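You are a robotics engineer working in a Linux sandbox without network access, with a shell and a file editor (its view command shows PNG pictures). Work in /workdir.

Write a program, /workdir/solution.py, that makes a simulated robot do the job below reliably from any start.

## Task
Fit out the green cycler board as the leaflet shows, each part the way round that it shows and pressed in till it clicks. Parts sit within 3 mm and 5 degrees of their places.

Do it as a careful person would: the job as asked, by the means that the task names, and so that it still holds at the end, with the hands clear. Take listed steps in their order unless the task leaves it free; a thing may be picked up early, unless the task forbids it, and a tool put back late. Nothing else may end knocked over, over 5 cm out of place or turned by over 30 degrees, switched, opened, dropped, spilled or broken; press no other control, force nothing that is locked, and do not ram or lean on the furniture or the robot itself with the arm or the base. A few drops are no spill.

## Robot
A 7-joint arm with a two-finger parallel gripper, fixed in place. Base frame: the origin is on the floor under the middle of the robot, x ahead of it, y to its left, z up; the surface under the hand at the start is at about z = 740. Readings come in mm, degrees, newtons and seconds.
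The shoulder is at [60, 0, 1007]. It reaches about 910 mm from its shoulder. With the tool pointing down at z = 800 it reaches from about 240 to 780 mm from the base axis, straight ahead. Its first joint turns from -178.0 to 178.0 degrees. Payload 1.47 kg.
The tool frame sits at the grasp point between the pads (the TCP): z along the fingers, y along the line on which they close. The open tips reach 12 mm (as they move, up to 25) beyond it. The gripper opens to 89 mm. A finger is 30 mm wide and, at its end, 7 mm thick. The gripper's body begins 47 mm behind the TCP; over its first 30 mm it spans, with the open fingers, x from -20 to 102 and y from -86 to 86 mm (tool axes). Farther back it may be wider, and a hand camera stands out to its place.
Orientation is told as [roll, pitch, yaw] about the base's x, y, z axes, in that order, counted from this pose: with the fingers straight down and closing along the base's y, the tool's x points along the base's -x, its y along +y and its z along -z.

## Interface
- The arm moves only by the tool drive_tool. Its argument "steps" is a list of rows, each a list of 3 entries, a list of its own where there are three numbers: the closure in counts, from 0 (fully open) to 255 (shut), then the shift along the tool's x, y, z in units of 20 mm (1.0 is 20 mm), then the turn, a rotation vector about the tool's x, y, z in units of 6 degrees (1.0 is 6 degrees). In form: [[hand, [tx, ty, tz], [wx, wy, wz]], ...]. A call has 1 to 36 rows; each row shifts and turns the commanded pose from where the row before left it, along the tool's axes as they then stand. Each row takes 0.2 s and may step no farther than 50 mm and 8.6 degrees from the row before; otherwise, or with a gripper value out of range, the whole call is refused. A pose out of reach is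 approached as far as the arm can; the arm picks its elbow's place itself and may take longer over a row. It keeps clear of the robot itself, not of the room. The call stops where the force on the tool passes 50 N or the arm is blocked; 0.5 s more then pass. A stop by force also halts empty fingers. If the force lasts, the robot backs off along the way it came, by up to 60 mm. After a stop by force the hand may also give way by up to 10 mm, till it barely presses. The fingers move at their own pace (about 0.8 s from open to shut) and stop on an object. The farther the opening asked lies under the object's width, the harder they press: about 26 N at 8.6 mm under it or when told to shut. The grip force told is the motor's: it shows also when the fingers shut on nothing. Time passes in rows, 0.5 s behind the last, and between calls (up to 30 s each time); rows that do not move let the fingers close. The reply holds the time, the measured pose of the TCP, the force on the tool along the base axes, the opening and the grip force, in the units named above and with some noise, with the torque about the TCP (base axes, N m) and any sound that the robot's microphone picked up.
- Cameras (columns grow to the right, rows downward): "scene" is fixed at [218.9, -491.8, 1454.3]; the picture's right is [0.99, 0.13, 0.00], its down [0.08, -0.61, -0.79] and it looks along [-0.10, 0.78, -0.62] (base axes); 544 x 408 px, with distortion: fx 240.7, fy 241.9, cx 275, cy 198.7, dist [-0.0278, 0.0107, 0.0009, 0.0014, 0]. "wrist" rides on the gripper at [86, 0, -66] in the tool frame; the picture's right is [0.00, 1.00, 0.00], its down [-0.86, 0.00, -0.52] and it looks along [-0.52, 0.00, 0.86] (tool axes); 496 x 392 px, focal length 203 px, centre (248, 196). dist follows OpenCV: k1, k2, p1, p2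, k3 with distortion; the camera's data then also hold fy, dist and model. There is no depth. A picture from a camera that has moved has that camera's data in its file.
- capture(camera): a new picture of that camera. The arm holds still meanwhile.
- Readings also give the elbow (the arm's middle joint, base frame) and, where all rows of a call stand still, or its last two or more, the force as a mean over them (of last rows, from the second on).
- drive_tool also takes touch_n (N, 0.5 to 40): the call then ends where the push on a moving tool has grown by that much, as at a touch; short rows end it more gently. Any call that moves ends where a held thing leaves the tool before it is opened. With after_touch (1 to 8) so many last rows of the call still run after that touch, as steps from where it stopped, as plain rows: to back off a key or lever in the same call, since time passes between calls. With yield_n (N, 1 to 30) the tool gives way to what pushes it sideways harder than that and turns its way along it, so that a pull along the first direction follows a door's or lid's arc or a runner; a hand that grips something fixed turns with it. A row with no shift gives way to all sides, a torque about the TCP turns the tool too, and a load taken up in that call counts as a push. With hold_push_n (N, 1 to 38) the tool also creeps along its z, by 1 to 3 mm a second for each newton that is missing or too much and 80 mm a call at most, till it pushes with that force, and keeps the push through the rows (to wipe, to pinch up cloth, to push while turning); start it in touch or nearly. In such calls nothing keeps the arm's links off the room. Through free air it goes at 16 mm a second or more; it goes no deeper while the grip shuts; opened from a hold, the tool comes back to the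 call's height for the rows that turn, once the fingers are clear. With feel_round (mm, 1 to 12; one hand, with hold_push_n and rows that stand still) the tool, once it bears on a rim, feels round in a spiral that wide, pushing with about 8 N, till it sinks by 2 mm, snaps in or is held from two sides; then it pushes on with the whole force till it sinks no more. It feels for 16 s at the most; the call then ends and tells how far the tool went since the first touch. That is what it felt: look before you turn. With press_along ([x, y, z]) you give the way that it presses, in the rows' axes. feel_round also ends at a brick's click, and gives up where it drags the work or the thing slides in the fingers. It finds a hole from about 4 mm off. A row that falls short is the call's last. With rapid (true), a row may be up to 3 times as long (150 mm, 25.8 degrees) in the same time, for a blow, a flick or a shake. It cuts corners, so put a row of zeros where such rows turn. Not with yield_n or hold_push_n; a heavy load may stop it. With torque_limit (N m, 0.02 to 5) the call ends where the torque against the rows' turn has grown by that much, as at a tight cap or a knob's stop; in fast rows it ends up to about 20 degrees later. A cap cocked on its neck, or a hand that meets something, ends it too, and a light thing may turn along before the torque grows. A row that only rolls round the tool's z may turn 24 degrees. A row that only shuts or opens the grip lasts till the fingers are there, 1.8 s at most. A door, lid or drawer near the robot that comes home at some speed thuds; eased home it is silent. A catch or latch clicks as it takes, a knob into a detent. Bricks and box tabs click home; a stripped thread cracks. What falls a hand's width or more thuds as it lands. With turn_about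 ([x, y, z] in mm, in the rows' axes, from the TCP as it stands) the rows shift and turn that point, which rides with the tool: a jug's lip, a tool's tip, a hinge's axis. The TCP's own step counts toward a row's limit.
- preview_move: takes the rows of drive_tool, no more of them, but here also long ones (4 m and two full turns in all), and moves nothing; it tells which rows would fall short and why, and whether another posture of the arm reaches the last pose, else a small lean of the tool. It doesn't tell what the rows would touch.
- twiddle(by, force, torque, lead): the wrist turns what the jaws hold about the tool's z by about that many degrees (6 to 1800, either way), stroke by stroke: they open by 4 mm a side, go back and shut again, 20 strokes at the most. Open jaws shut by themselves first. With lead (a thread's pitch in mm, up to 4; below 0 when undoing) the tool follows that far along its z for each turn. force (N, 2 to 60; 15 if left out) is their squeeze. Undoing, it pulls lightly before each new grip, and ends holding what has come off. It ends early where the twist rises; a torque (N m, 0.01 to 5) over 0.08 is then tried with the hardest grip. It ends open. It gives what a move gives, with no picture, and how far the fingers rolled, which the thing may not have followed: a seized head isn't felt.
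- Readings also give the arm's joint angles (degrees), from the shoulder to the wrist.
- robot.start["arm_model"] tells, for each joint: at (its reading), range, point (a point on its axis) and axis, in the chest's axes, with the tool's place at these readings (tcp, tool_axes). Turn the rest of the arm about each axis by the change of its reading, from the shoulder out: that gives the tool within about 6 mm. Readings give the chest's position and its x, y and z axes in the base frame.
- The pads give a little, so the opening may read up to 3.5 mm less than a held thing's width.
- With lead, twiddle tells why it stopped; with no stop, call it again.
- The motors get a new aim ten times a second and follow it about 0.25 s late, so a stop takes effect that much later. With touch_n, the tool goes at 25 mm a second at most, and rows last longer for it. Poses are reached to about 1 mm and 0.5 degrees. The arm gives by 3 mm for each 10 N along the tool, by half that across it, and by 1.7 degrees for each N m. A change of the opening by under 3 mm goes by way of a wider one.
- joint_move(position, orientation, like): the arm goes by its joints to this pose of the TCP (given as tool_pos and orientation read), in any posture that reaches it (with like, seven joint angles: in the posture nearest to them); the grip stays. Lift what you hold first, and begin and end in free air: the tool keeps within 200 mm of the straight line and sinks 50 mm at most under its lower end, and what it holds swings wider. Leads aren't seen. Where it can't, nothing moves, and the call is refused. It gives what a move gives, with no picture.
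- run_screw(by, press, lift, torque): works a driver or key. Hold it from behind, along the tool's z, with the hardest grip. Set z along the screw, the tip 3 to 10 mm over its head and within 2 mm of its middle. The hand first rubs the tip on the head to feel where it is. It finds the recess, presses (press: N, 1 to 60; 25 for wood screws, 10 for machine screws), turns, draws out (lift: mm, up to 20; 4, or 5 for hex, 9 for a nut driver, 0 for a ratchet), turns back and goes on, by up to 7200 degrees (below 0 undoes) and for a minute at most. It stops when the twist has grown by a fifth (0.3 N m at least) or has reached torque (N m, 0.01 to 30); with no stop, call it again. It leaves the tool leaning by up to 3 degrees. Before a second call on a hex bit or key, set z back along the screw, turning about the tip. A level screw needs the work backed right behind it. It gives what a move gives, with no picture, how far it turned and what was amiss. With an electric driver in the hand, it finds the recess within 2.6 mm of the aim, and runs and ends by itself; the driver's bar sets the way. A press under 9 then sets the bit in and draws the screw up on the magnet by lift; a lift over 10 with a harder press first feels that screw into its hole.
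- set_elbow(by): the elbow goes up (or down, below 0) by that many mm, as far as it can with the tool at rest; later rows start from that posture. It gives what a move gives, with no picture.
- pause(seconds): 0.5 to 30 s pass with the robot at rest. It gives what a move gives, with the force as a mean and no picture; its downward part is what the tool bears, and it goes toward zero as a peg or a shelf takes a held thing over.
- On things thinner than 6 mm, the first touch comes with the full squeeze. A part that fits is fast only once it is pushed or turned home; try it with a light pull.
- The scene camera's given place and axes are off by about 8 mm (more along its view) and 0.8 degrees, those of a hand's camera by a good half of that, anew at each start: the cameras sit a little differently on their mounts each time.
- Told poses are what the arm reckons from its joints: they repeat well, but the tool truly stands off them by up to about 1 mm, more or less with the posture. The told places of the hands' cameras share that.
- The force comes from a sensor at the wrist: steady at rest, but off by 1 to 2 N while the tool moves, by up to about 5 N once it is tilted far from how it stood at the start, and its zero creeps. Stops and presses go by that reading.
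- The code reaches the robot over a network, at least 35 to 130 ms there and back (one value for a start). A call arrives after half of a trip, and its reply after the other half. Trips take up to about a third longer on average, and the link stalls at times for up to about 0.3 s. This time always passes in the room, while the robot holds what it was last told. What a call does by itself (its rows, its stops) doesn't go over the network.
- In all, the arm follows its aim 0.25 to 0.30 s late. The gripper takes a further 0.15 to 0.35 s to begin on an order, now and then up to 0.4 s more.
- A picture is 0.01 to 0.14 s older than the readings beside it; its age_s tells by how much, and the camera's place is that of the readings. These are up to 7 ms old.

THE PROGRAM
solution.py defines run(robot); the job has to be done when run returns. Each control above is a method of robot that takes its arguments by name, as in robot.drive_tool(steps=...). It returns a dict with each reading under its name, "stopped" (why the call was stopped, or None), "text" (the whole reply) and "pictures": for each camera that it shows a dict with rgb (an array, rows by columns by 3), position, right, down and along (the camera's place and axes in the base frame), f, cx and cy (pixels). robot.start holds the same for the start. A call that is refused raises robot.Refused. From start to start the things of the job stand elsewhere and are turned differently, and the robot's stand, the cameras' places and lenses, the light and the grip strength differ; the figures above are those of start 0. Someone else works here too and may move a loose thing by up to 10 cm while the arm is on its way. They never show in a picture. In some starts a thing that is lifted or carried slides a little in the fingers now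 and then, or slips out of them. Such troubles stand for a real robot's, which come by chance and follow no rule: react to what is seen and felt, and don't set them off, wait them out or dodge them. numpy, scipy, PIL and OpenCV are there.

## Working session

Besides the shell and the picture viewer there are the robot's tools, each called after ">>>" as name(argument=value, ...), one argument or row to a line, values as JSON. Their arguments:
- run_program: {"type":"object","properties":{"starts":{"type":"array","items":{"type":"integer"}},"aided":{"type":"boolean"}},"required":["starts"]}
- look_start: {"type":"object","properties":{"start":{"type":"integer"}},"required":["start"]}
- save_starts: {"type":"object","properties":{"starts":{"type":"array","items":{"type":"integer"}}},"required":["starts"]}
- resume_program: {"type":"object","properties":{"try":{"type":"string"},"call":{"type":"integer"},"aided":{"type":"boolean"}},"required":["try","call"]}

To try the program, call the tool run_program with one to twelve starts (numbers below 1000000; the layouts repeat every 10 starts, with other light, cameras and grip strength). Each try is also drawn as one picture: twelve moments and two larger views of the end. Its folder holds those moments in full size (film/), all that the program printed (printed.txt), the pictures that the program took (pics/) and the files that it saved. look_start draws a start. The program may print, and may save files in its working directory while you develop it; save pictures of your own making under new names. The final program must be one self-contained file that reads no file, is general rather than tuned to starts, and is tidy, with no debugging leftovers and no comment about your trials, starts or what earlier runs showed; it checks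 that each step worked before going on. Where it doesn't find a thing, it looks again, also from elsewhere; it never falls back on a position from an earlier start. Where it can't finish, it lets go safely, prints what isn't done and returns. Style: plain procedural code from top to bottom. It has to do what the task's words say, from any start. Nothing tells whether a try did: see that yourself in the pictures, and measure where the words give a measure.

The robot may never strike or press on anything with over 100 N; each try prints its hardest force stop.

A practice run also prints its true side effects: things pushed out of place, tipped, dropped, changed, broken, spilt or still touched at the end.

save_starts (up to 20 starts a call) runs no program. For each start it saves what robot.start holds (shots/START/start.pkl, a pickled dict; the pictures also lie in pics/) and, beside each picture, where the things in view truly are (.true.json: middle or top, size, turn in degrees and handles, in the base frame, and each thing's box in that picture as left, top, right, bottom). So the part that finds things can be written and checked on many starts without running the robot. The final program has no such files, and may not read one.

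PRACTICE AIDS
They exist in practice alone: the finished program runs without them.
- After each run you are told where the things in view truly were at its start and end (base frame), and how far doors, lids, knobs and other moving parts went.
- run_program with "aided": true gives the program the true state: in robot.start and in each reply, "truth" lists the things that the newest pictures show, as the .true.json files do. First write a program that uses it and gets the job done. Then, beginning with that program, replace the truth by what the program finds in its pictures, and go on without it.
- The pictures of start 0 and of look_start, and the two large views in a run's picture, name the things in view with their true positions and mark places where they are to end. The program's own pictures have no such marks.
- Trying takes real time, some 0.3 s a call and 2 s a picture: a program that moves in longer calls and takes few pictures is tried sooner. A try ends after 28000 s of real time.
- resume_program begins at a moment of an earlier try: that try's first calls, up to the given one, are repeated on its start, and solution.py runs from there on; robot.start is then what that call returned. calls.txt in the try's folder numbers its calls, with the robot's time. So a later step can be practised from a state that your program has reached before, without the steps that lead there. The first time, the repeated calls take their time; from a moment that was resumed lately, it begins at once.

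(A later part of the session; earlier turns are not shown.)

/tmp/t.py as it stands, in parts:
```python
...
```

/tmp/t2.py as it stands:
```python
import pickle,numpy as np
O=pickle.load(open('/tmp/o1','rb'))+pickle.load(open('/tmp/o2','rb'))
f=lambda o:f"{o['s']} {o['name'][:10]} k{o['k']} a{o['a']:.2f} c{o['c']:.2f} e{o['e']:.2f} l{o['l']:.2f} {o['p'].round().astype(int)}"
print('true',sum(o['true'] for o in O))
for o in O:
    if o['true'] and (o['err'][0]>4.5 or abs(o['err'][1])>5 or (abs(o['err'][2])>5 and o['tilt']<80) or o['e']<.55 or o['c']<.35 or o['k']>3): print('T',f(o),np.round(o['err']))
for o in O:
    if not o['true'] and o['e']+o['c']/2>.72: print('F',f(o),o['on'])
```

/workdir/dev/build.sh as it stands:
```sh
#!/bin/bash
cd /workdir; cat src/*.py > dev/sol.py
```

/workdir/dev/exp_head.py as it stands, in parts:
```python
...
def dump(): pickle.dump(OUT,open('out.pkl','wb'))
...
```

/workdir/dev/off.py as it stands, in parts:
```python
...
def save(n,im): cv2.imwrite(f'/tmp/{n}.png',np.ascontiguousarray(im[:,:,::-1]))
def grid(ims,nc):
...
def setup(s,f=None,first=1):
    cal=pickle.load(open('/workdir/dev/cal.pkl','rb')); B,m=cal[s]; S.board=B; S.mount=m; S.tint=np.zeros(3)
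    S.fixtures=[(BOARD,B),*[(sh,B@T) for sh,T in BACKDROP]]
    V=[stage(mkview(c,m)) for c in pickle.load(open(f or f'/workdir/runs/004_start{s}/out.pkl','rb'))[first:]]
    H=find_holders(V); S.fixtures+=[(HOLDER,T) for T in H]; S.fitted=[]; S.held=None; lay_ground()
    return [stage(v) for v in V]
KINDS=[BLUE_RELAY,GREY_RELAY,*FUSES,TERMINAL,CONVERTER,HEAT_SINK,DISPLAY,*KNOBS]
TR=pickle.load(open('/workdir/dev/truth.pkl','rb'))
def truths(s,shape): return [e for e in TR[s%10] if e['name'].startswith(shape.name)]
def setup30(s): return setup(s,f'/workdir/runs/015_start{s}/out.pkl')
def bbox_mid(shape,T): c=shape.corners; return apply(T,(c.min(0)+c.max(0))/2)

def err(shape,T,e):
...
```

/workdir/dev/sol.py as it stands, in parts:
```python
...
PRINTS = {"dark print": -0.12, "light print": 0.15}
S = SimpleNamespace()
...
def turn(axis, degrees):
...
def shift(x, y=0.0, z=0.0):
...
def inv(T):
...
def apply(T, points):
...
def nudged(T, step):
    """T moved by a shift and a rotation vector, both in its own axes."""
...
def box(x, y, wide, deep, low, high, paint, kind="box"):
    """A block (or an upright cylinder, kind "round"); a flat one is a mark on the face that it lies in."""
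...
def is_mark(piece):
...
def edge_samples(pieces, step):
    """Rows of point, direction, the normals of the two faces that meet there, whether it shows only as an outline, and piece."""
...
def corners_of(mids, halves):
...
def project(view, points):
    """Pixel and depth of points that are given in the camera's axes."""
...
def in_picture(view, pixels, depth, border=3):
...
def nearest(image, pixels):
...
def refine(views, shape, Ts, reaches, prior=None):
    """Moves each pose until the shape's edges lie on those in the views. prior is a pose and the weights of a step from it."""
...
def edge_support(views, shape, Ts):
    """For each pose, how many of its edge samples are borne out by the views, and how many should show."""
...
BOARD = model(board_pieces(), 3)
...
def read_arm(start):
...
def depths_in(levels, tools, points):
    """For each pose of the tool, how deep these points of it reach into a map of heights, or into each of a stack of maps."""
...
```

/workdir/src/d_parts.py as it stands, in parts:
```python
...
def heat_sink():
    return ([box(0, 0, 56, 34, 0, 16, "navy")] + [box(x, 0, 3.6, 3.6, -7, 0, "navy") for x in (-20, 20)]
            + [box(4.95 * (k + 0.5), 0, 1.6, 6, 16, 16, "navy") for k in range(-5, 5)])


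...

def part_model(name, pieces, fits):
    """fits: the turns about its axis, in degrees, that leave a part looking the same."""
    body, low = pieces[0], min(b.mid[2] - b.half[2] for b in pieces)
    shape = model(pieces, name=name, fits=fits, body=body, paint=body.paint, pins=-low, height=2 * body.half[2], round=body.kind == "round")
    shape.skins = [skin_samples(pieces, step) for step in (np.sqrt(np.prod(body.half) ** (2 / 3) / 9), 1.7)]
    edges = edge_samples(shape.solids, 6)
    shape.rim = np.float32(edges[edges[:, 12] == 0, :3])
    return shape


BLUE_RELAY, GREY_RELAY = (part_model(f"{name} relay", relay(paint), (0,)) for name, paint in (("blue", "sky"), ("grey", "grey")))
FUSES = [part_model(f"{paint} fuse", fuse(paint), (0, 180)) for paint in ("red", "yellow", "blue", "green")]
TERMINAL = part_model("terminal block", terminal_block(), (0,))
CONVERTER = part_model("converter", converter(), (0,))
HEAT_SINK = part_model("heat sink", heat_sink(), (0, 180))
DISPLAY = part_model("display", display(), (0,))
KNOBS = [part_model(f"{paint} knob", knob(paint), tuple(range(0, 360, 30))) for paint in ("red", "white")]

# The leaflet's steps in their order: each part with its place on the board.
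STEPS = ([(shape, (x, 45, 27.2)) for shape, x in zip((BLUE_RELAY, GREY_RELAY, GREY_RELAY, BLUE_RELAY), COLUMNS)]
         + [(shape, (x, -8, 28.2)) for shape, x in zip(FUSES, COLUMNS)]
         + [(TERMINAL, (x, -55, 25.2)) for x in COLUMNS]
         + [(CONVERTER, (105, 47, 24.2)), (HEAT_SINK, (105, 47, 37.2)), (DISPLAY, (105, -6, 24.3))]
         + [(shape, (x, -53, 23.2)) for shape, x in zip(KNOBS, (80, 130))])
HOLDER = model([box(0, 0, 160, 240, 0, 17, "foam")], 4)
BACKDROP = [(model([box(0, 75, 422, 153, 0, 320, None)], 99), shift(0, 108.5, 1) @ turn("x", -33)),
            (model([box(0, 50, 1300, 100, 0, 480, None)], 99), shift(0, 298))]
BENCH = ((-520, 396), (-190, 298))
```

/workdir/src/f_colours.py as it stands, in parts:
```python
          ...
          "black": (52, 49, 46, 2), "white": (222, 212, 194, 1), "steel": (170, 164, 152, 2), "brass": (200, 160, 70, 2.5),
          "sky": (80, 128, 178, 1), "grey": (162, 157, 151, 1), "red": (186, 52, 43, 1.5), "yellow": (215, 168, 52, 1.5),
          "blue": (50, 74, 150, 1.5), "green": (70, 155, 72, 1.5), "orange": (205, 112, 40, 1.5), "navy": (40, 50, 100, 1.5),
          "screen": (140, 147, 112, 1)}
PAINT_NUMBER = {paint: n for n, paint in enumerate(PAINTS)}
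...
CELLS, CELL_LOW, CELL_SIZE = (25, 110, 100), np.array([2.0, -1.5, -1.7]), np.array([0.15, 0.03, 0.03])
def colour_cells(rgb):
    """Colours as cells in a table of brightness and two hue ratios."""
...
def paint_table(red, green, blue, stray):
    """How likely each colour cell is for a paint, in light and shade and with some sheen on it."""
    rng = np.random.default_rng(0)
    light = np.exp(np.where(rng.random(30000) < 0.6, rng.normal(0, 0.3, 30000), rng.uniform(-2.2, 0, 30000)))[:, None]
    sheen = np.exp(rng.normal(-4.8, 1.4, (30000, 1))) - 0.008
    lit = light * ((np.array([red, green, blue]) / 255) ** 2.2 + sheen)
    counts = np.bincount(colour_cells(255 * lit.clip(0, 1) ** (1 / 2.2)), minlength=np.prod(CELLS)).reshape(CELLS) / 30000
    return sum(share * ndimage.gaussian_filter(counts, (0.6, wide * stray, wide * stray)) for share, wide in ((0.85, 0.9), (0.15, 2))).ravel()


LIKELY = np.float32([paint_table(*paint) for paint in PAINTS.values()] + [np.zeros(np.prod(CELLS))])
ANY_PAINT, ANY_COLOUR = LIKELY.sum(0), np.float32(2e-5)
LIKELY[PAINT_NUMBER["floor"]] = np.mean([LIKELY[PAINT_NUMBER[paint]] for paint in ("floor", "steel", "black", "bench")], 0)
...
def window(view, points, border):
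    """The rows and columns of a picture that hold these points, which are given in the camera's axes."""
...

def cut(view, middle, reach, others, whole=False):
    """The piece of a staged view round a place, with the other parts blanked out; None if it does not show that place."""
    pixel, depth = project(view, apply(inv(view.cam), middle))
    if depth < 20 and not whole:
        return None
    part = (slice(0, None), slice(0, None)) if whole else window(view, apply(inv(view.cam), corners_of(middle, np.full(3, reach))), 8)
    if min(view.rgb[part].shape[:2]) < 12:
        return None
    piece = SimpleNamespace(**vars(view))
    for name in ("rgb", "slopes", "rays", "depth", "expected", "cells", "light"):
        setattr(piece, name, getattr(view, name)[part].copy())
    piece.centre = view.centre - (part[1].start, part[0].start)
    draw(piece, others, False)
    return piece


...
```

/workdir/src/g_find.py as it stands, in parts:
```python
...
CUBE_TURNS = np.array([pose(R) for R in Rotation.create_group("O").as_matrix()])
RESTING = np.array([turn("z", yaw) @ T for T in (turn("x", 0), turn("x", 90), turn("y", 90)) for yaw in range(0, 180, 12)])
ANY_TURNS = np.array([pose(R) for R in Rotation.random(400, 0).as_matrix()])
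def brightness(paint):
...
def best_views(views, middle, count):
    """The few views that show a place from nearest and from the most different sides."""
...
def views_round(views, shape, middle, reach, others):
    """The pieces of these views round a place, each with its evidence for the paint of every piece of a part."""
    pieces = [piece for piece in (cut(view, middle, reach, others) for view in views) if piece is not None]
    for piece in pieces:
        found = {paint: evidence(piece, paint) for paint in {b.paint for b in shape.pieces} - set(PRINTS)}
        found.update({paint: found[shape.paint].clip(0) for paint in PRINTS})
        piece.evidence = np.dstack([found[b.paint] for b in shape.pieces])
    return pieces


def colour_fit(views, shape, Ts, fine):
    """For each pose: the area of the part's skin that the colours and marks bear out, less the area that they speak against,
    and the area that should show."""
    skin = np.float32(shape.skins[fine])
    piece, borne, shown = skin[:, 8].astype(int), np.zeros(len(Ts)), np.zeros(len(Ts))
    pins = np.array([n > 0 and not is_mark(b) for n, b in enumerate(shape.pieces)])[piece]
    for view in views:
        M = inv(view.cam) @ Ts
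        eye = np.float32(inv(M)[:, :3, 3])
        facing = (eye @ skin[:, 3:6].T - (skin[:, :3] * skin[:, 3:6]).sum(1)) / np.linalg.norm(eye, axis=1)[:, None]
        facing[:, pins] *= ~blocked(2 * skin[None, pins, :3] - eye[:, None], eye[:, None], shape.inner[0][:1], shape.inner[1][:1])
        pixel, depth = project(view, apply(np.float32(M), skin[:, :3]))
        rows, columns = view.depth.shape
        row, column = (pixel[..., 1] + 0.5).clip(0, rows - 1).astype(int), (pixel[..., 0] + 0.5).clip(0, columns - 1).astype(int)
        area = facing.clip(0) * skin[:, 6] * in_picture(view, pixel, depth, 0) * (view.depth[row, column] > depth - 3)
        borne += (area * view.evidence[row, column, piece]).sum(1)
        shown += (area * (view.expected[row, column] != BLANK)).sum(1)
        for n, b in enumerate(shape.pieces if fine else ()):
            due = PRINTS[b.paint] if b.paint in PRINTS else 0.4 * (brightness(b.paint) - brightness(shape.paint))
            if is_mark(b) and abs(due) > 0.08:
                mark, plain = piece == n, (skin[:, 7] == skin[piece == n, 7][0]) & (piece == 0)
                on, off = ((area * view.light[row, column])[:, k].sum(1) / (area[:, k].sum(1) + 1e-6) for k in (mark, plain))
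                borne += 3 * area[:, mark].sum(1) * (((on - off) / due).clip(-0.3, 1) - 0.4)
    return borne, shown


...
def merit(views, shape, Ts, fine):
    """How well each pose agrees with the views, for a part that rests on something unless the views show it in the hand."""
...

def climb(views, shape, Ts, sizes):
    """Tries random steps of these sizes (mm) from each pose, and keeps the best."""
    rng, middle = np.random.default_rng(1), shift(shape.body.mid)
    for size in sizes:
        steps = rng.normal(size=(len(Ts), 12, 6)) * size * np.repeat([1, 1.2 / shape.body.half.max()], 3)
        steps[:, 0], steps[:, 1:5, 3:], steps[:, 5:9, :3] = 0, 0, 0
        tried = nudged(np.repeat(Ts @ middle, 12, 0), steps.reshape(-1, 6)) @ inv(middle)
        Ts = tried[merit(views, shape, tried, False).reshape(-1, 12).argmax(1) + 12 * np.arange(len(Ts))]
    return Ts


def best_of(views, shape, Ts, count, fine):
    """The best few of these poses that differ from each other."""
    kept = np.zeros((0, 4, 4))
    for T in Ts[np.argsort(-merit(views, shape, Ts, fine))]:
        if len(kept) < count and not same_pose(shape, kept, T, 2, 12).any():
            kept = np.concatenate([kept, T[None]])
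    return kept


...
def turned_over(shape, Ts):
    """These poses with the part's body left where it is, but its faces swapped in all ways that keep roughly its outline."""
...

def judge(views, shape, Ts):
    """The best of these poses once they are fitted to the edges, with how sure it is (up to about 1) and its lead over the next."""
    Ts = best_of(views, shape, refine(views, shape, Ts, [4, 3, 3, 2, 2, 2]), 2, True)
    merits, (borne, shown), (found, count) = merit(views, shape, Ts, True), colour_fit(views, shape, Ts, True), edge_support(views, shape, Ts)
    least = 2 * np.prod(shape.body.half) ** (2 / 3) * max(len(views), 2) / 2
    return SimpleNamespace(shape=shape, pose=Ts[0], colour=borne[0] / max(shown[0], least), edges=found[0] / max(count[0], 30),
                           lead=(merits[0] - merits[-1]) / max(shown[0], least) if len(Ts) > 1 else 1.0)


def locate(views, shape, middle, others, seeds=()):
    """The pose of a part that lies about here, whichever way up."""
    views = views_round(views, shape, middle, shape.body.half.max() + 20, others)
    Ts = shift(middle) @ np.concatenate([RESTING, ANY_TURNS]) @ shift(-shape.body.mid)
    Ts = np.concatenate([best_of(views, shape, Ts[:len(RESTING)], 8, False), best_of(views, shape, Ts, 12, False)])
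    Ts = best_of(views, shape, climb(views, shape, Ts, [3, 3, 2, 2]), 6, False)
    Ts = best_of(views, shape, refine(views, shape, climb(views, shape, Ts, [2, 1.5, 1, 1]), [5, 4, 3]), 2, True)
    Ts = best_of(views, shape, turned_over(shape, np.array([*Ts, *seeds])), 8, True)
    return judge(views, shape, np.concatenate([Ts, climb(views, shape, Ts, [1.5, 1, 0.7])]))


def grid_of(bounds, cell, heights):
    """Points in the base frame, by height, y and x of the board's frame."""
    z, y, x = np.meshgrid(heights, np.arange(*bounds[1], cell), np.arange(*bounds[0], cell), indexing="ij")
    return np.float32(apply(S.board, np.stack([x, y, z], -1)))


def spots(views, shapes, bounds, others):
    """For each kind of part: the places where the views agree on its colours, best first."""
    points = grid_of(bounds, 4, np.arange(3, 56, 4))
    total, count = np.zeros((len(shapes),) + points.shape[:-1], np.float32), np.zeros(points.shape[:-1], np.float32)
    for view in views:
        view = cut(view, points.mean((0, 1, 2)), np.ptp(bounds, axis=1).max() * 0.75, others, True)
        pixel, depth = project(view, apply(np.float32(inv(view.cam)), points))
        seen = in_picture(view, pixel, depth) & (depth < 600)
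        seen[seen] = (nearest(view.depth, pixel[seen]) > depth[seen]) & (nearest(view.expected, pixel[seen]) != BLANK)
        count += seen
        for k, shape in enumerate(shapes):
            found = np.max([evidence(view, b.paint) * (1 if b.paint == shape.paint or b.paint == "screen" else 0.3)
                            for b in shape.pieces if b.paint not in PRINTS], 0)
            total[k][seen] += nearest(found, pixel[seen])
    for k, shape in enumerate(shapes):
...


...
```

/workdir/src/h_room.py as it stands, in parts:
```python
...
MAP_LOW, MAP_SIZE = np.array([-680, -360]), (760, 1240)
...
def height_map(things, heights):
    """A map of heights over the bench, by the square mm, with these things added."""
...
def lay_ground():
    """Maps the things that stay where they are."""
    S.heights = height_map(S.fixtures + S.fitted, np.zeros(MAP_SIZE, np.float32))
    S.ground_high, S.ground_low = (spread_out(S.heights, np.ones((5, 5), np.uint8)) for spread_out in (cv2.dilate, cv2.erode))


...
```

```bash
cd /workdir; python - <<'E'
p='src/f_colours.py'; s=open(p).read()
a=s.index('    light = np.exp(np.where('); b=s.index('    return sum(share')
s=s[:a]+'''    light = np.where(rng.random((30000, 1)) < 0.5, rng.normal(0, 0.3, (30000, 1)), rng.uniform(-3.2, 0, (30000, 1)))
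    sheen = np.exp(rng.normal(-4.8, 1.4, (30000, 1))) - 0.008
    own = ((np.array([red, green, blue]) + 8) / 263) ** 2.4
    lit = np.exp(light) * (own + sheen) * (own / own.max()) ** (0.15 * rng.random((30000, 1)) * (-light).clip(0))
    counts = np.bincount(colour_cells((263 * lit.clip(0, 1) ** (1 / 2.4) - 8).clip(0)), minlength=np.prod(CELLS)).reshape(CELLS) / 30000
'''+s[b:]
for o,n in (('"blue": (50, 74, 150, 1.5)','"blue": (53, 83, 146, 1.5)'),('(215, 168, 52, 1.5)','(208, 162, 42, 1.5)'),('"navy": (40, 50, 100, 1.5)','"navy": (40, 50, 92, 2)'),('(80, 128, 178, 1)','(77, 119, 166, 1.2)'),('(70, 155, 72, 1.5)','(74, 150, 74, 1.5)'),('(205, 112, 40, 1.5)','(200, 108, 42, 1.5)')):
    assert o in s; s=s.replace(o,n)
s=s.replace('''ANY_PAINT, ANY_COLOUR =''','''LIKELY[PAINT_NUMBER["navy"]] += paint_table(10, 16, 54, 2.5)
ANY_PAINT, ANY_COLOUR =''')
open(p,'w').write(s)
p='src/d_parts.py'; s=open(p).read()
s=s.replace('''for k in range(-5, 5)])''','''for k in range(-5, 5)]
            + [box(4.95 * (k + 0.5), 0, 1.6, 32, 16, 16, "light print") for k in range(-5, 5)])''')
s=s.replace('''    edges = edge_samples(shape.solids, 6)''','''    shape.marks = marks_of(pieces, shape.skins[1])
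    edges = edge_samples(shape.solids, 6)''')
s=s.replace('''def part_model(''','''def marks_of(pieces, skin):
    """For each paint that stands out on a face: that paint, its skin samples, and the plain ones of that face."""
    paints = np.array([b.paint if is_mark(b) else "" for b in pieces])[skin[:, 8].astype(int)]
    return [(paint, (paints == paint) & (skin[:, 7] == face), (paints == "") & (skin[:, 7] == face))
            for paint, face in sorted(set(zip(paints, skin[:, 7]))) if paint not in ("", pieces[0].paint)]


def part_model(''')
open(p,'w').write(s)
p='src/g_find.py'; s=open(p).read()
a=s.index('        for n, b in enumerate(shape.pieces if fine else ()):'); b=s.index('    return borne, shown')
s=s[:a]+'''        for paint, mark, plain in shape.marks if fine else ():
            due = PRINTS[paint] if paint in PRINTS else 0.4 * (brightness(paint) - brightness(shape.paint))
            if abs(due) > 0.08:
                on, off = ((area[:, k] * view.light[row[:, k], column[:, k]]).sum(1) / (area[:, k].sum(1) + 1e-6) for k in (mark, plain))
                borne += 3 * area[:, mark].sum(1) * (((on - off) / due).clip(-0.3, 1) - 0.4)
'''+s[b:]
a=s.index('def climb('); b=s.index('def best_of(')
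s=s[:a]+'''def climb(views, shape, Ts, sizes, free=np.eye(6)):
    """Tries random steps of these sizes (mm) from each pose, and keeps the best. free's rows are the shifts and turns that may be made."""
    rng = np.random.default_rng(1)
    for size in sizes:
        steps = rng.normal(size=(len(Ts), 12, len(free))) @ free * size * np.repeat([1, 1.2 / shape.body.half.max()], 3)
        steps[:, 0], steps[:, 1:5, 3:], steps[:, 5:9, :3] = 0, 0, 0
        middles = nudged(np.eye(4), np.repeat(np.hstack([Ts[:, :3] @ np.r_[shape.body.mid, 1], 0 * Ts[:, 0, :3]]), 12, 0))
        tried = nudged(middles, steps.reshape(-1, 6)) @ inv(middles) @ np.repeat(Ts, 12, 0)
        Ts = tried[merit(views, shape, tried, False).reshape(-1, 12).argmax(1) + 12 * np.arange(len(Ts))]
    return Ts


def set_down(shape, Ts):
    """These poses raised or lowered until the part rests on something."""
    Ts = Ts.copy()
    Ts[:, 2, 3] += depths_in(S.ground_low, Ts, shape.rim)
    return Ts


'''+s[b:]
a=s.index('def judge('); b=s.index('def grid_of(')
s=s[:a]+'''def judge(views, shape, Ts):
    """The best of these poses, with how well colours and edges bear it out (up to about 1), and its lead over the next."""
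    Ts = best_of(views, shape, Ts, 2, True)
    merits, (borne, shown), (found, count) = merit(views, shape, Ts, True), colour_fit(views, shape, Ts, True), edge_support(views, shape, Ts)
    least = 2 * np.prod(shape.body.half) ** (2 / 3) * max(len(views), 2) / 2
    return SimpleNamespace(shape=shape, pose=Ts[0], colour=borne[0] / max(shown[0], least), edges=found[0] / max(count[0], 30),
                           lead=(merits[0] - merits[-1]) / max(shown[0], least) if len(Ts) > 1 else 1.0)


def locate(views, shape, middle, others, seeds=()):
    """The pose of a part that lies about here, whichever way up."""
    views = views_round(views, shape, middle, shape.body.half.max() + 20, others)
    level, leaning = (shift(middle) @ turns @ shift(-shape.body.mid) for turns in (RESTING, ANY_TURNS))
    level = climb(views, shape, best_of(views, shape, set_down(shape, level), 16, False), [3, 2, 2, 1, 1], np.eye(6)[[0, 1, 5]])
    leaning = climb(views, shape, best_of(views, shape, np.concatenate([leaning, set_down(shape, leaning)]), 16, False), [3, 3, 2, 2])
    Ts = np.concatenate([best_of(views, shape, level, 5, False), climb(views, shape, best_of(views, shape, leaning, 6, False), [2, 1.5, 1, 1])])
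    Ts = np.array([*Ts, *refine(views, shape, Ts, [5, 4, 3, 3, 2, 2]), *seeds])
    for _ in range(2):
        Ts = best_of(views, shape, Ts, 3, True)
        Ts = best_of(views, shape, turned_over(shape, Ts), 10, True)
        Ts = np.concatenate([Ts, set_down(shape, Ts[:4]), climb(views, shape, Ts[:6], [1.5, 1, 0.7])])
        Ts = refine(views, shape, Ts, [4, 3, 3, 2, 2, 2])
    return judge(views, shape, Ts)


'''+s[b:]
s=s.replace('''RESTING = np.array([turn("z", yaw) @ T for T in (turn("x", 0), turn("x", 90), turn("y", 90)) for yaw in range(0, 180, 12)])''','''RESTING = np.array([turn("z", yaw) @ T for T in CUBE_TURNS for yaw in range(0, 90, 10)])''')
open(p,'w').write(s)
E
dev/build.sh; sed -i 's/r\[:n+6\]/r[:n+(5 if sh.paint in ("white","steel") else 1)]/' /tmp/t.py; time (OMP_NUM_THREADS=1 python /tmp/t.py /tmp/o1 30 31 32 33 34 & OMP_NUM_THREADS=1 python /tmp/t.py /tmp/o2 35 36 37 38 39; wait); python /tmp/t2.py | grep -v 'red fuse.*None'
```

```text
true 160
T 30 red knob k0 a0.32 c0.30 e0.77 l0.28 [ -1 -49  24] [1. 2. 0.]
T 31 white knob k4 a0.30 c0.19 e0.85 l0.19 [332 -87  26] [3. 1. 0.]
T 32 red knob k0 a0.29 c0.18 e0.76 l0.23 [ 96 -39  24] [1. 1. 0.]
T 33 white knob k5 a0.20 c0.89 e0.93 l0.32 [ 261 -165    9] [ 1.  1. -0.]
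T 34 terminal b k0 a0.56 c0.71 e0.52 l0.11 [180  51  11] [ 1.  0. 66.]
T 34 terminal b k3 a0.46 c0.59 e0.52 l0.33 [ 122 -114   13] [ 2.  0. -0.]
T 34 converter k1 a0.44 c0.70 e0.62 l0.02 [278 220  18] [  8. 177. 179.]
T 34 heat sink k0 a0.41 c0.93 e0.48 l0.14 [277 108  14] [ 1.  1. -0.]
T 34 red knob k0 a0.54 c0.89 e0.54 l0.16 [219 -22  25] [2. 1. 0.]
T 35 terminal b k3 a0.22 c0.45 e0.41 l0.00 [385 -58  17] [  4. 141. 179.]
T 36 terminal b k3 a0.35 c0.51 e0.53 l0.15 [383 -99  14] [ 1.  3. -0.]
T 38 terminal b k0 a0.44 c0.74 e0.55 l0.28 [373 194  13] [1. 3. 1.]
T 38 terminal b k1 a0.42 c0.63 e0.50 l0.31 [ 277 -176   14] [3. 6. 2.]
T 38 terminal b k2 a0.40 c0.49 e0.51 l0.24 [ 359 -173   13] [2. 4. 1.]
T 38 terminal b k3 a0.33 c0.66 e0.54 l0.52 [377  28  13] [ 1.  1. -0.]
T 38 heat sink k0 a0.33 c0.60 e0.49 l0.04 [319  55  21] [ 1.  2. -1.]
T 39 heat sink k0 a0.50 c1.09 e0.46 l0.24 [270 120  15] [1. 3. 0.]
T 39 red knob k0 a0.27 c0.18 e0.73 l0.27 [ 98 -40  24] [1. 1. 0.]
F 31 converter k2 a0.35 c0.84 e0.31 l0.00 [-467  240   16] None
F 31 white knob k3 a0.31 c0.95 e0.25 l0.02 [-470  244   13] None
F 32 converter k3 a0.25 c0.99 e0.38 l0.02 [-450  230   30] None
F 32 white knob k4 a0.29 c0.94 e0.38 l0.01 [-443  237   11] None
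F 33 heat sink k0 a0.33 c0.95 e0.61 l0.44 [319  56  21] None
F 34 white knob k2 a0.44 c0.96 e0.27 l0.02 [276 241  11] converter module
F 36 heat sink k0 a0.49 c1.02 e0.51 l0.11 [282 186  10] None
F 37 converter k3 a0.31 c0.96 e0.28 l0.00 [-473  240   17] None
F 37 heat sink k0 a0.27 c0.99 e0.53 l0.21 [373 -71  14] None
F 37 white knob k1 a0.42 c0.88 e0.33 l0.04 [ 108 -139   11] converter module
F 39 white knob k5 a0.29 c0.98 e0.29 l0.07 [-462  235    8] None
real	2m41.910s
user	5m17.078s
sys	0m1.502s
```

```bash
cd /workdir; python - <<'E'
p='src/g_find.py'; s=open(p).read()
s=s.replace('''        found.update({paint: found[shape.paint].clip(0) for paint in PRINTS})
        piece.evidence = np.dstack([found[b.paint] for b in shape.pieces])
''','''        plain = found[shape.paint].clip(0)
        piece.evidence = np.dstack([plain if b.paint in PRINTS else np.maximum(found[b.paint], plain / 2) if is_mark(b) else found[b.paint]
                                    for b in shape.pieces])
''')
open(p,'w').write(s)
p='src/d_parts.py'; s=open(p).read()
a=s.index('def marks_of('); b=s.index('def part_model(')
s=s[:a]+'''def marks_of(pieces, skin):
    """For each paint that stands out on a face: that paint, its skin samples, and the plain ones next to them."""
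    paints, marks = np.array([b.paint if is_mark(b) else "" for b in pieces])[skin[:, 8].astype(int)], []
    for paint, face in sorted(set(zip(paints, skin[:, 7]))):
        mark = (paints == paint) & (skin[:, 7] == face)
        if paint not in ("", pieces[0].paint):
            near = np.linalg.norm(skin[:, None, :3] - skin[mark, :3], axis=2).min(1) < 4
            marks.append((paint, mark, near & (paints == "") & (skin[:, 7] == face)))
    return marks


'''+s[b:]
open(p,'w').write(s)
E
dev/build.sh; cat > /tmp/t.py <<'E'
import sys; sys.path.insert(0,'dev')
from off import *
out=[]
for s in map(int,sys.argv[2:]):
    V=setup30(s)
    R=list(spots(V,KINDS,BENCH,[]))
    for sh,r in zip(KINDS,R):
        for e in truths(s,sh):
            d=[np.linalg.norm(p-e['centre']) for _,p in r]; k=int(np.argmin(d)); a,p=r[k]
            f=locate(best_views(V,p,5),sh,p,[]); m=bbox_mid(sh,f.pose)
            out.append(dict(s=s,name=sh.name,k=k,a=a,c=f.colour,e=f.edges,l=f.lead,on=None,true=True,err=err(sh,f.pose,e),tilt=e.get('tilt'),p=apply(inv(S.board),m),T=f.pose))
pickle.dump(out,open(sys.argv[1],'wb'))
E
sed -i "s/or o\['e'\]<.55 or o\['c'\]<.35 or o\['k'\]>3/or o['e']<.45 or o['c']<.3 or o['l']<.08 or o['k']>(3 if 'term' in o['name'] else 1)/" /tmp/t2.py
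time (OMP_NUM_THREADS=1 python /tmp/t.py /tmp/o1 30 31 32 33 34 & OMP_NUM_THREADS=1 python /tmp/t.py /tmp/o2 35 36 37 38 39; wait); python /tmp/t2.py
```

```text
true 167
T 30 grey relay k2 a0.34 c0.80 e0.72 l0.18 [ -45 -171   18] [ 2.  1. -0.]
T 30 red knob k0 a0.32 c0.30 e0.77 l0.16 [ -1 -49  24] [ 1.  2. -0.]
T 31 white knob k4 a0.30 c0.18 e0.85 l0.12 [332 -87  26] [3. 1. 0.]
T 32 red knob k0 a0.29 c0.18 e0.77 l0.15 [ 96 -39  24] [1. 0. 0.]
T 33 grey relay k2 a0.35 c0.86 e0.69 l0.17 [-313 -172   19] [2. 1. 0.]
T 33 white knob k5 a0.20 c0.89 e0.92 l0.21 [ 261 -165    9] [ 1.  1. -0.]
T 34 red fuse k2 a0.21 c0.73 e0.58 l0.47 [  67 -118    5] [ 1. -0. -0.]
T 34 converter k1 a0.44 c0.76 e0.66 l0.03 [277 220  11] [ 2.  2. -1.]
T 34 display k2 a0.15 c0.77 e0.53 l0.07 [ 377 -123   11] [  3. -14.   0.]
T 34 white knob k0 a0.53 c0.81 e0.57 l0.11 [ 6 10 25] [2. 5. 0.]
T 35 red fuse k2 a0.25 c0.70 e0.70 l0.24 [-321  193    4] [ 1.  1. -0.]
T 36 red fuse k2 a0.24 c0.73 e0.54 l0.45 [-358 -157    5] [ 1. -3.  1.]
T 36 converter k7 a0.13 c0.99 e0.50 l0.02 [374  65  18] [  6. 117. 180.]
T 37 grey relay k2 a0.34 c1.06 e0.71 l0.31 [-260  266   18] [ 1.  2. -0.]
T 37 red fuse k2 a0.17 c0.62 e0.62 l0.17 [-381 -169    4] [1. 2. 0.]
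T 37 white knob k3 a0.40 c0.78 e0.88 l0.12 [346  83  25] [1. 1. 0.]
T 38 grey relay k2 a0.37 c0.76 e0.55 l0.09 [-179   69   18] [ 1.  1. -0.]
T 38 terminal b k1 a0.42 c0.69 e0.50 l0.33 [ 277 -176   14] [2. 6. 2.]
T 38 converter k0 a0.43 c0.91 e0.57 l0.04 [ 149 -112   10] [ 1.  1. -0.]
T 38 heat sink k0 a0.33 c0.65 e0.49 l0.06 [319  55  21] [ 1.  2. -1.]
T 39 grey relay k2 a0.43 c0.93 e0.73 l0.15 [-400   56   18] [1. 1. 1.]
T 39 red fuse k2 a0.26 c0.64 e0.62 l0.16 [-179    7    6] [1. 1. 0.]
T 39 red knob k0 a0.27 c0.17 e0.73 l0.14 [ 98 -40  24] [1. 1. 0.]
T 39 white knob k0 a0.58 c0.82 e0.74 l0.03 [187 -17  10] [ 1.  1. -0.]
real	1m34.265s
user	3m6.077s
sys	0m1.161s
```

```bash
cd /workdir; python - <<'E'
p='src/g_find.py'; s=open(p).read()
s=s.replace('''    return SimpleNamespace(shape=shape, pose=Ts[0], colour=borne[0] / max(shown[0], least), edges=found[0] / max(count[0], 30),
                           lead=''','''    colour, edges = borne[0] / max(shown[0], least), found[0] / max(count[0], 30)
    return SimpleNamespace(shape=shape, pose=Ts[0], colour=colour, edges=edges, sure=edges + min(colour, 0.6) / 2,
                           lead=''')
s+='''

def middle_of(part):
    return apply(part.pose, part.shape.body.mid)


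def placed(parts, but=None):
    return [(part.shape, part.pose) for part in parts if part is not but]


def overlaps(part, others):
    """Whether a part's middle lies in one of these others, or theirs in it."""
    def inside(a, b):
        return (np.abs(apply(inv(b.pose), middle_of(a)) - b.shape.body.mid) < b.shape.body.half + 0.5 * a.shape.body.half.min()).all()

    return any(inside(part, other) or inside(other, part) for other in others)


def missing():
    """The kinds of part that have not all been found, with how many each lacks."""
    lacking = [(shape, sum(kind is shape for kind, _ in STEPS) - sum(part.shape is shape for part in S.loose + S.fitted)) for shape in KINDS]
    return [(shape, count) for shape, count in lacking if count > 0]


def take_stock(views, bounds, least):
    """Looks in these views for the parts that are missing, and enters those that are sure enough."""
    lacking, found, known = missing(), [], placed(S.loose + S.fitted)
    for (shape, count), places in zip(lacking, spots(views, [shape for shape, _ in lacking], bounds, known)):
        for _, middle in places[:count + 7]:
            good = [part for part in found if part.sure > 0.85]
            taken = [middle_of(part) for part in good] + [spot for kind, spot in S.mistakes if kind is shape]
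            if sum(part.shape is shape for part in good) < count and all(np.linalg.norm((middle - spot)[:2]) > 14 for spot in taken):
                near = best_views(views, middle, 5)
                if near:
                    found.append(locate(near, shape, middle, known + placed(good)))
                    found[-1].views = near
    for part in sorted(found, key=lambda part: -part.sure):
        if part.sure > least and any(shape is part.shape for shape, _ in missing()) and not overlaps(part, S.loose + S.fitted):
            S.loose.append(part)


def map_clutter(views):
    """A height map of what else stands on the bench: the space through which the views do not see what is known to lie behind."""
    bounds = [(low, low + size) for low, size in zip(MAP_LOW, MAP_SIZE[::-1])]
    points = grid_of(bounds, 4, np.arange(3, 160, 5))
    hidden, count = np.zeros(points.shape[:-1], np.float32), np.zeros(points.shape[:-1], np.float32)
    for view in views:
        view = cut(view, None, None, placed(S.loose + S.fitted))
        telling = np.isin(view.expected, [PAINT_NUMBER[paint] for paint in ("bench", "foam", "floor", "board")])
        due = LIKELY[view.expected, view.cells]
        strange = due < 0.1 * (ANY_PAINT[view.cells] - due) + ANY_COLOUR / 4
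        pixel, depth = project(view, apply(np.float32(inv(view.cam)), points))
        seen = in_picture(view, pixel, depth) & (depth < 500)
        seen[seen] = nearest(telling, pixel[seen]) & (nearest(view.depth, pixel[seen]) > depth[seen])
        count += seen
        hidden[seen] += nearest(strange, pixel[seen])
    filled = (hidden > 0.6 * count) & (count > 0)
    heights = np.float32(np.cumprod(ndimage.maximum_filter1d(filled, 3, 0), 0).sum(0) * 5.0 - 5).clip(0)
    return cv2.resize(heights, MAP_SIZE[::-1], interpolation=cv2.INTER_NEAREST)
'''
s=s.replace("view = cut(view, points.mean((0, 1, 2)), np.ptp(bounds, axis=1).max() * 0.75, others, True)","view = cut(view, None, None, others)")
open(p,'w').write(s)
p='src/f_colours.py'; s=open(p).read()
a=s.index('def cut('); b=s.index('    if min(view.rgb[part]')
s=s[:a]+'''def cut(view, middle, reach, others):
    """The piece of a staged view round a place (or all of it), with the other parts blanked out; None if it does not show that place."""
    part = (slice(0, None),) * 2 if middle is None else window(view, apply(inv(view.cam), corners_of(middle, np.full(3, reach))), 8)
'''+s[b:]
open(p,'w').write(s)
p='src/d_parts.py'; s=open(p).read()
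s=s.replace("BENCH = ((-520,","BENCH = ((-492,")
s=s.replace("# The leaflet's steps","KINDS = [BLUE_RELAY, TERMINAL, HEAT_SINK, KNOBS[0], *FUSES, DISPLAY, GREY_RELAY, CONVERTER, KNOBS[1]]\n\n# The leaflet's steps")
open(p,'w').write(s)
p='src/h_room.py'; s=open(p).read()
s=s.replace("S.fixtures + S.fitted","S.fixtures + placed(S.fitted)")
open(p,'w').write(s)
p='dev/off.py'; s=open(p).read()
s=s.replace("KINDS=[BLUE_RELAY,GREY_RELAY,*FUSES,TERMINAL,CONVERTER,HEAT_SINK,DISPLAY,*KNOBS]\n","").replace("S.fitted=[];","S.fitted=[]; S.loose=[]; S.mistakes=[];")
open(p,'w').write(s)
E
dev/build.sh; cat > /tmp/t.py <<'E'
import sys; sys.path.insert(0,'dev')
from off import *
for s in map(int,sys.argv[1:]):
    V=setup30(s); t=time.time(); take_stock(V,BENCH,0.55); t1=time.time(); S.clutter=map_clutter(V)
    bad=[]
    for p in S.loose:
        es=truths(s,p.shape)
        if es:
            e=min(es,key=lambda e:np.linalg.norm(middle_of(p)-e['centre'])); r=err(p.shape,p.pose,e)
            if r[0]>4 or abs(r[1])>8 or p.sure<.7: bad.append((p.shape.name,np.round(r).tolist(),round(p.sure,2),round(p.lead,2)))
    print(s,len(S.loose),[sh.name for sh,_ in missing()],bad,'%.0f %.0f'%(t1-t,time.time()-t1),flush=True)
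    pickle.dump(dict(board=S.board,holders=[T for sh,T in S.fixtures[3:]],clutter=S.clutter,loose=[(p.shape.name,p.pose) for p in S.loose]),open(f'dev/world{s%10}.pkl','wb'))
E
(OMP_NUM_THREADS=1 python /tmp/t.py 30 31 32 33 34 & OMP_NUM_THREADS=1 python /tmp/t.py 35 36 37 38 39; wait); cat >> dev/off.py <<'E'
def world(L):
    w=pickle.load(open(f'/workdir/dev/world{L}.pkl','rb')); B=S.board=w['board']; S.clutter=w['clutter']; S.fitted=[]; S.held=None
    S.fixtures=[(BOARD,B),*[(sh,B@T) for sh,T in BACKDROP],*[(HOLDER,T) for T in w['holders']]]; lay_ground()
    S.loose=[SimpleNamespace(shape=[k for k in KINDS if k.name==n][0],pose=T) for n,T in w['loose']]
    S.arm=read_arm(pickle.load(open(f'/workdir/shots/{L}/start.pkl','rb')))
E
cat > /tmp/t3.py <<'E'
import sys; sys.path.insert(0,'dev')
from off import *
ims=[]
for L in (4,7,8,9):
    world(L); h=height_map(placed(S.loose),S.heights)
    im=np.dstack([np.sqrt(S.clutter)*24,np.sqrt(h.clip(0,100))*20,np.sqrt(h.clip(0,100))*20]).clip(0,255).astype('u1')[::-1][80:620,60:1140]
    ims.append(cv2.resize(im,None,fx=.65,fy=.65,interpolation=cv2.INTER_AREA))
    print(S.clutter[360+130,680-500:680-380:8])
save('a',grid(ims,2))
E
python /tmp/t3.py
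```

```text
35 17 [] [] 16 3
30 17 [] [] 18 3
31 17 [] [] 19 3
36 17 [] [('converter', [6.0, 117.0, 180.0], np.float64(0.8), np.float64(0.02))] 29 3
32 17 [] [] 15 3
37 17 [] [] 16 3
33 17 [] [] 17 3
38 17 [] [] 22 3
34 17 [] [('display', [3.0, -14.0, 0.0], np.float64(0.83), np.float64(0.07))] 27 3
39 17 [] [] 19 3
[130. 130. 130.  90.  90.  95.  95.  95. 100. 110.   0.   0.   0.   0.   0.]
[115. 115. 150. 155. 155. 150. 155.  75. 155.  90. 125.   0.   0.   0.   0.]
[130. 130. 130.  95.  95. 100. 105. 115.  80.  90. 145.   0.   0.   0.   0.]
[110. 155. 155. 155. 155. 155. 150. 155. 150. 115. 115.   0.   0.   0.   0.]
```

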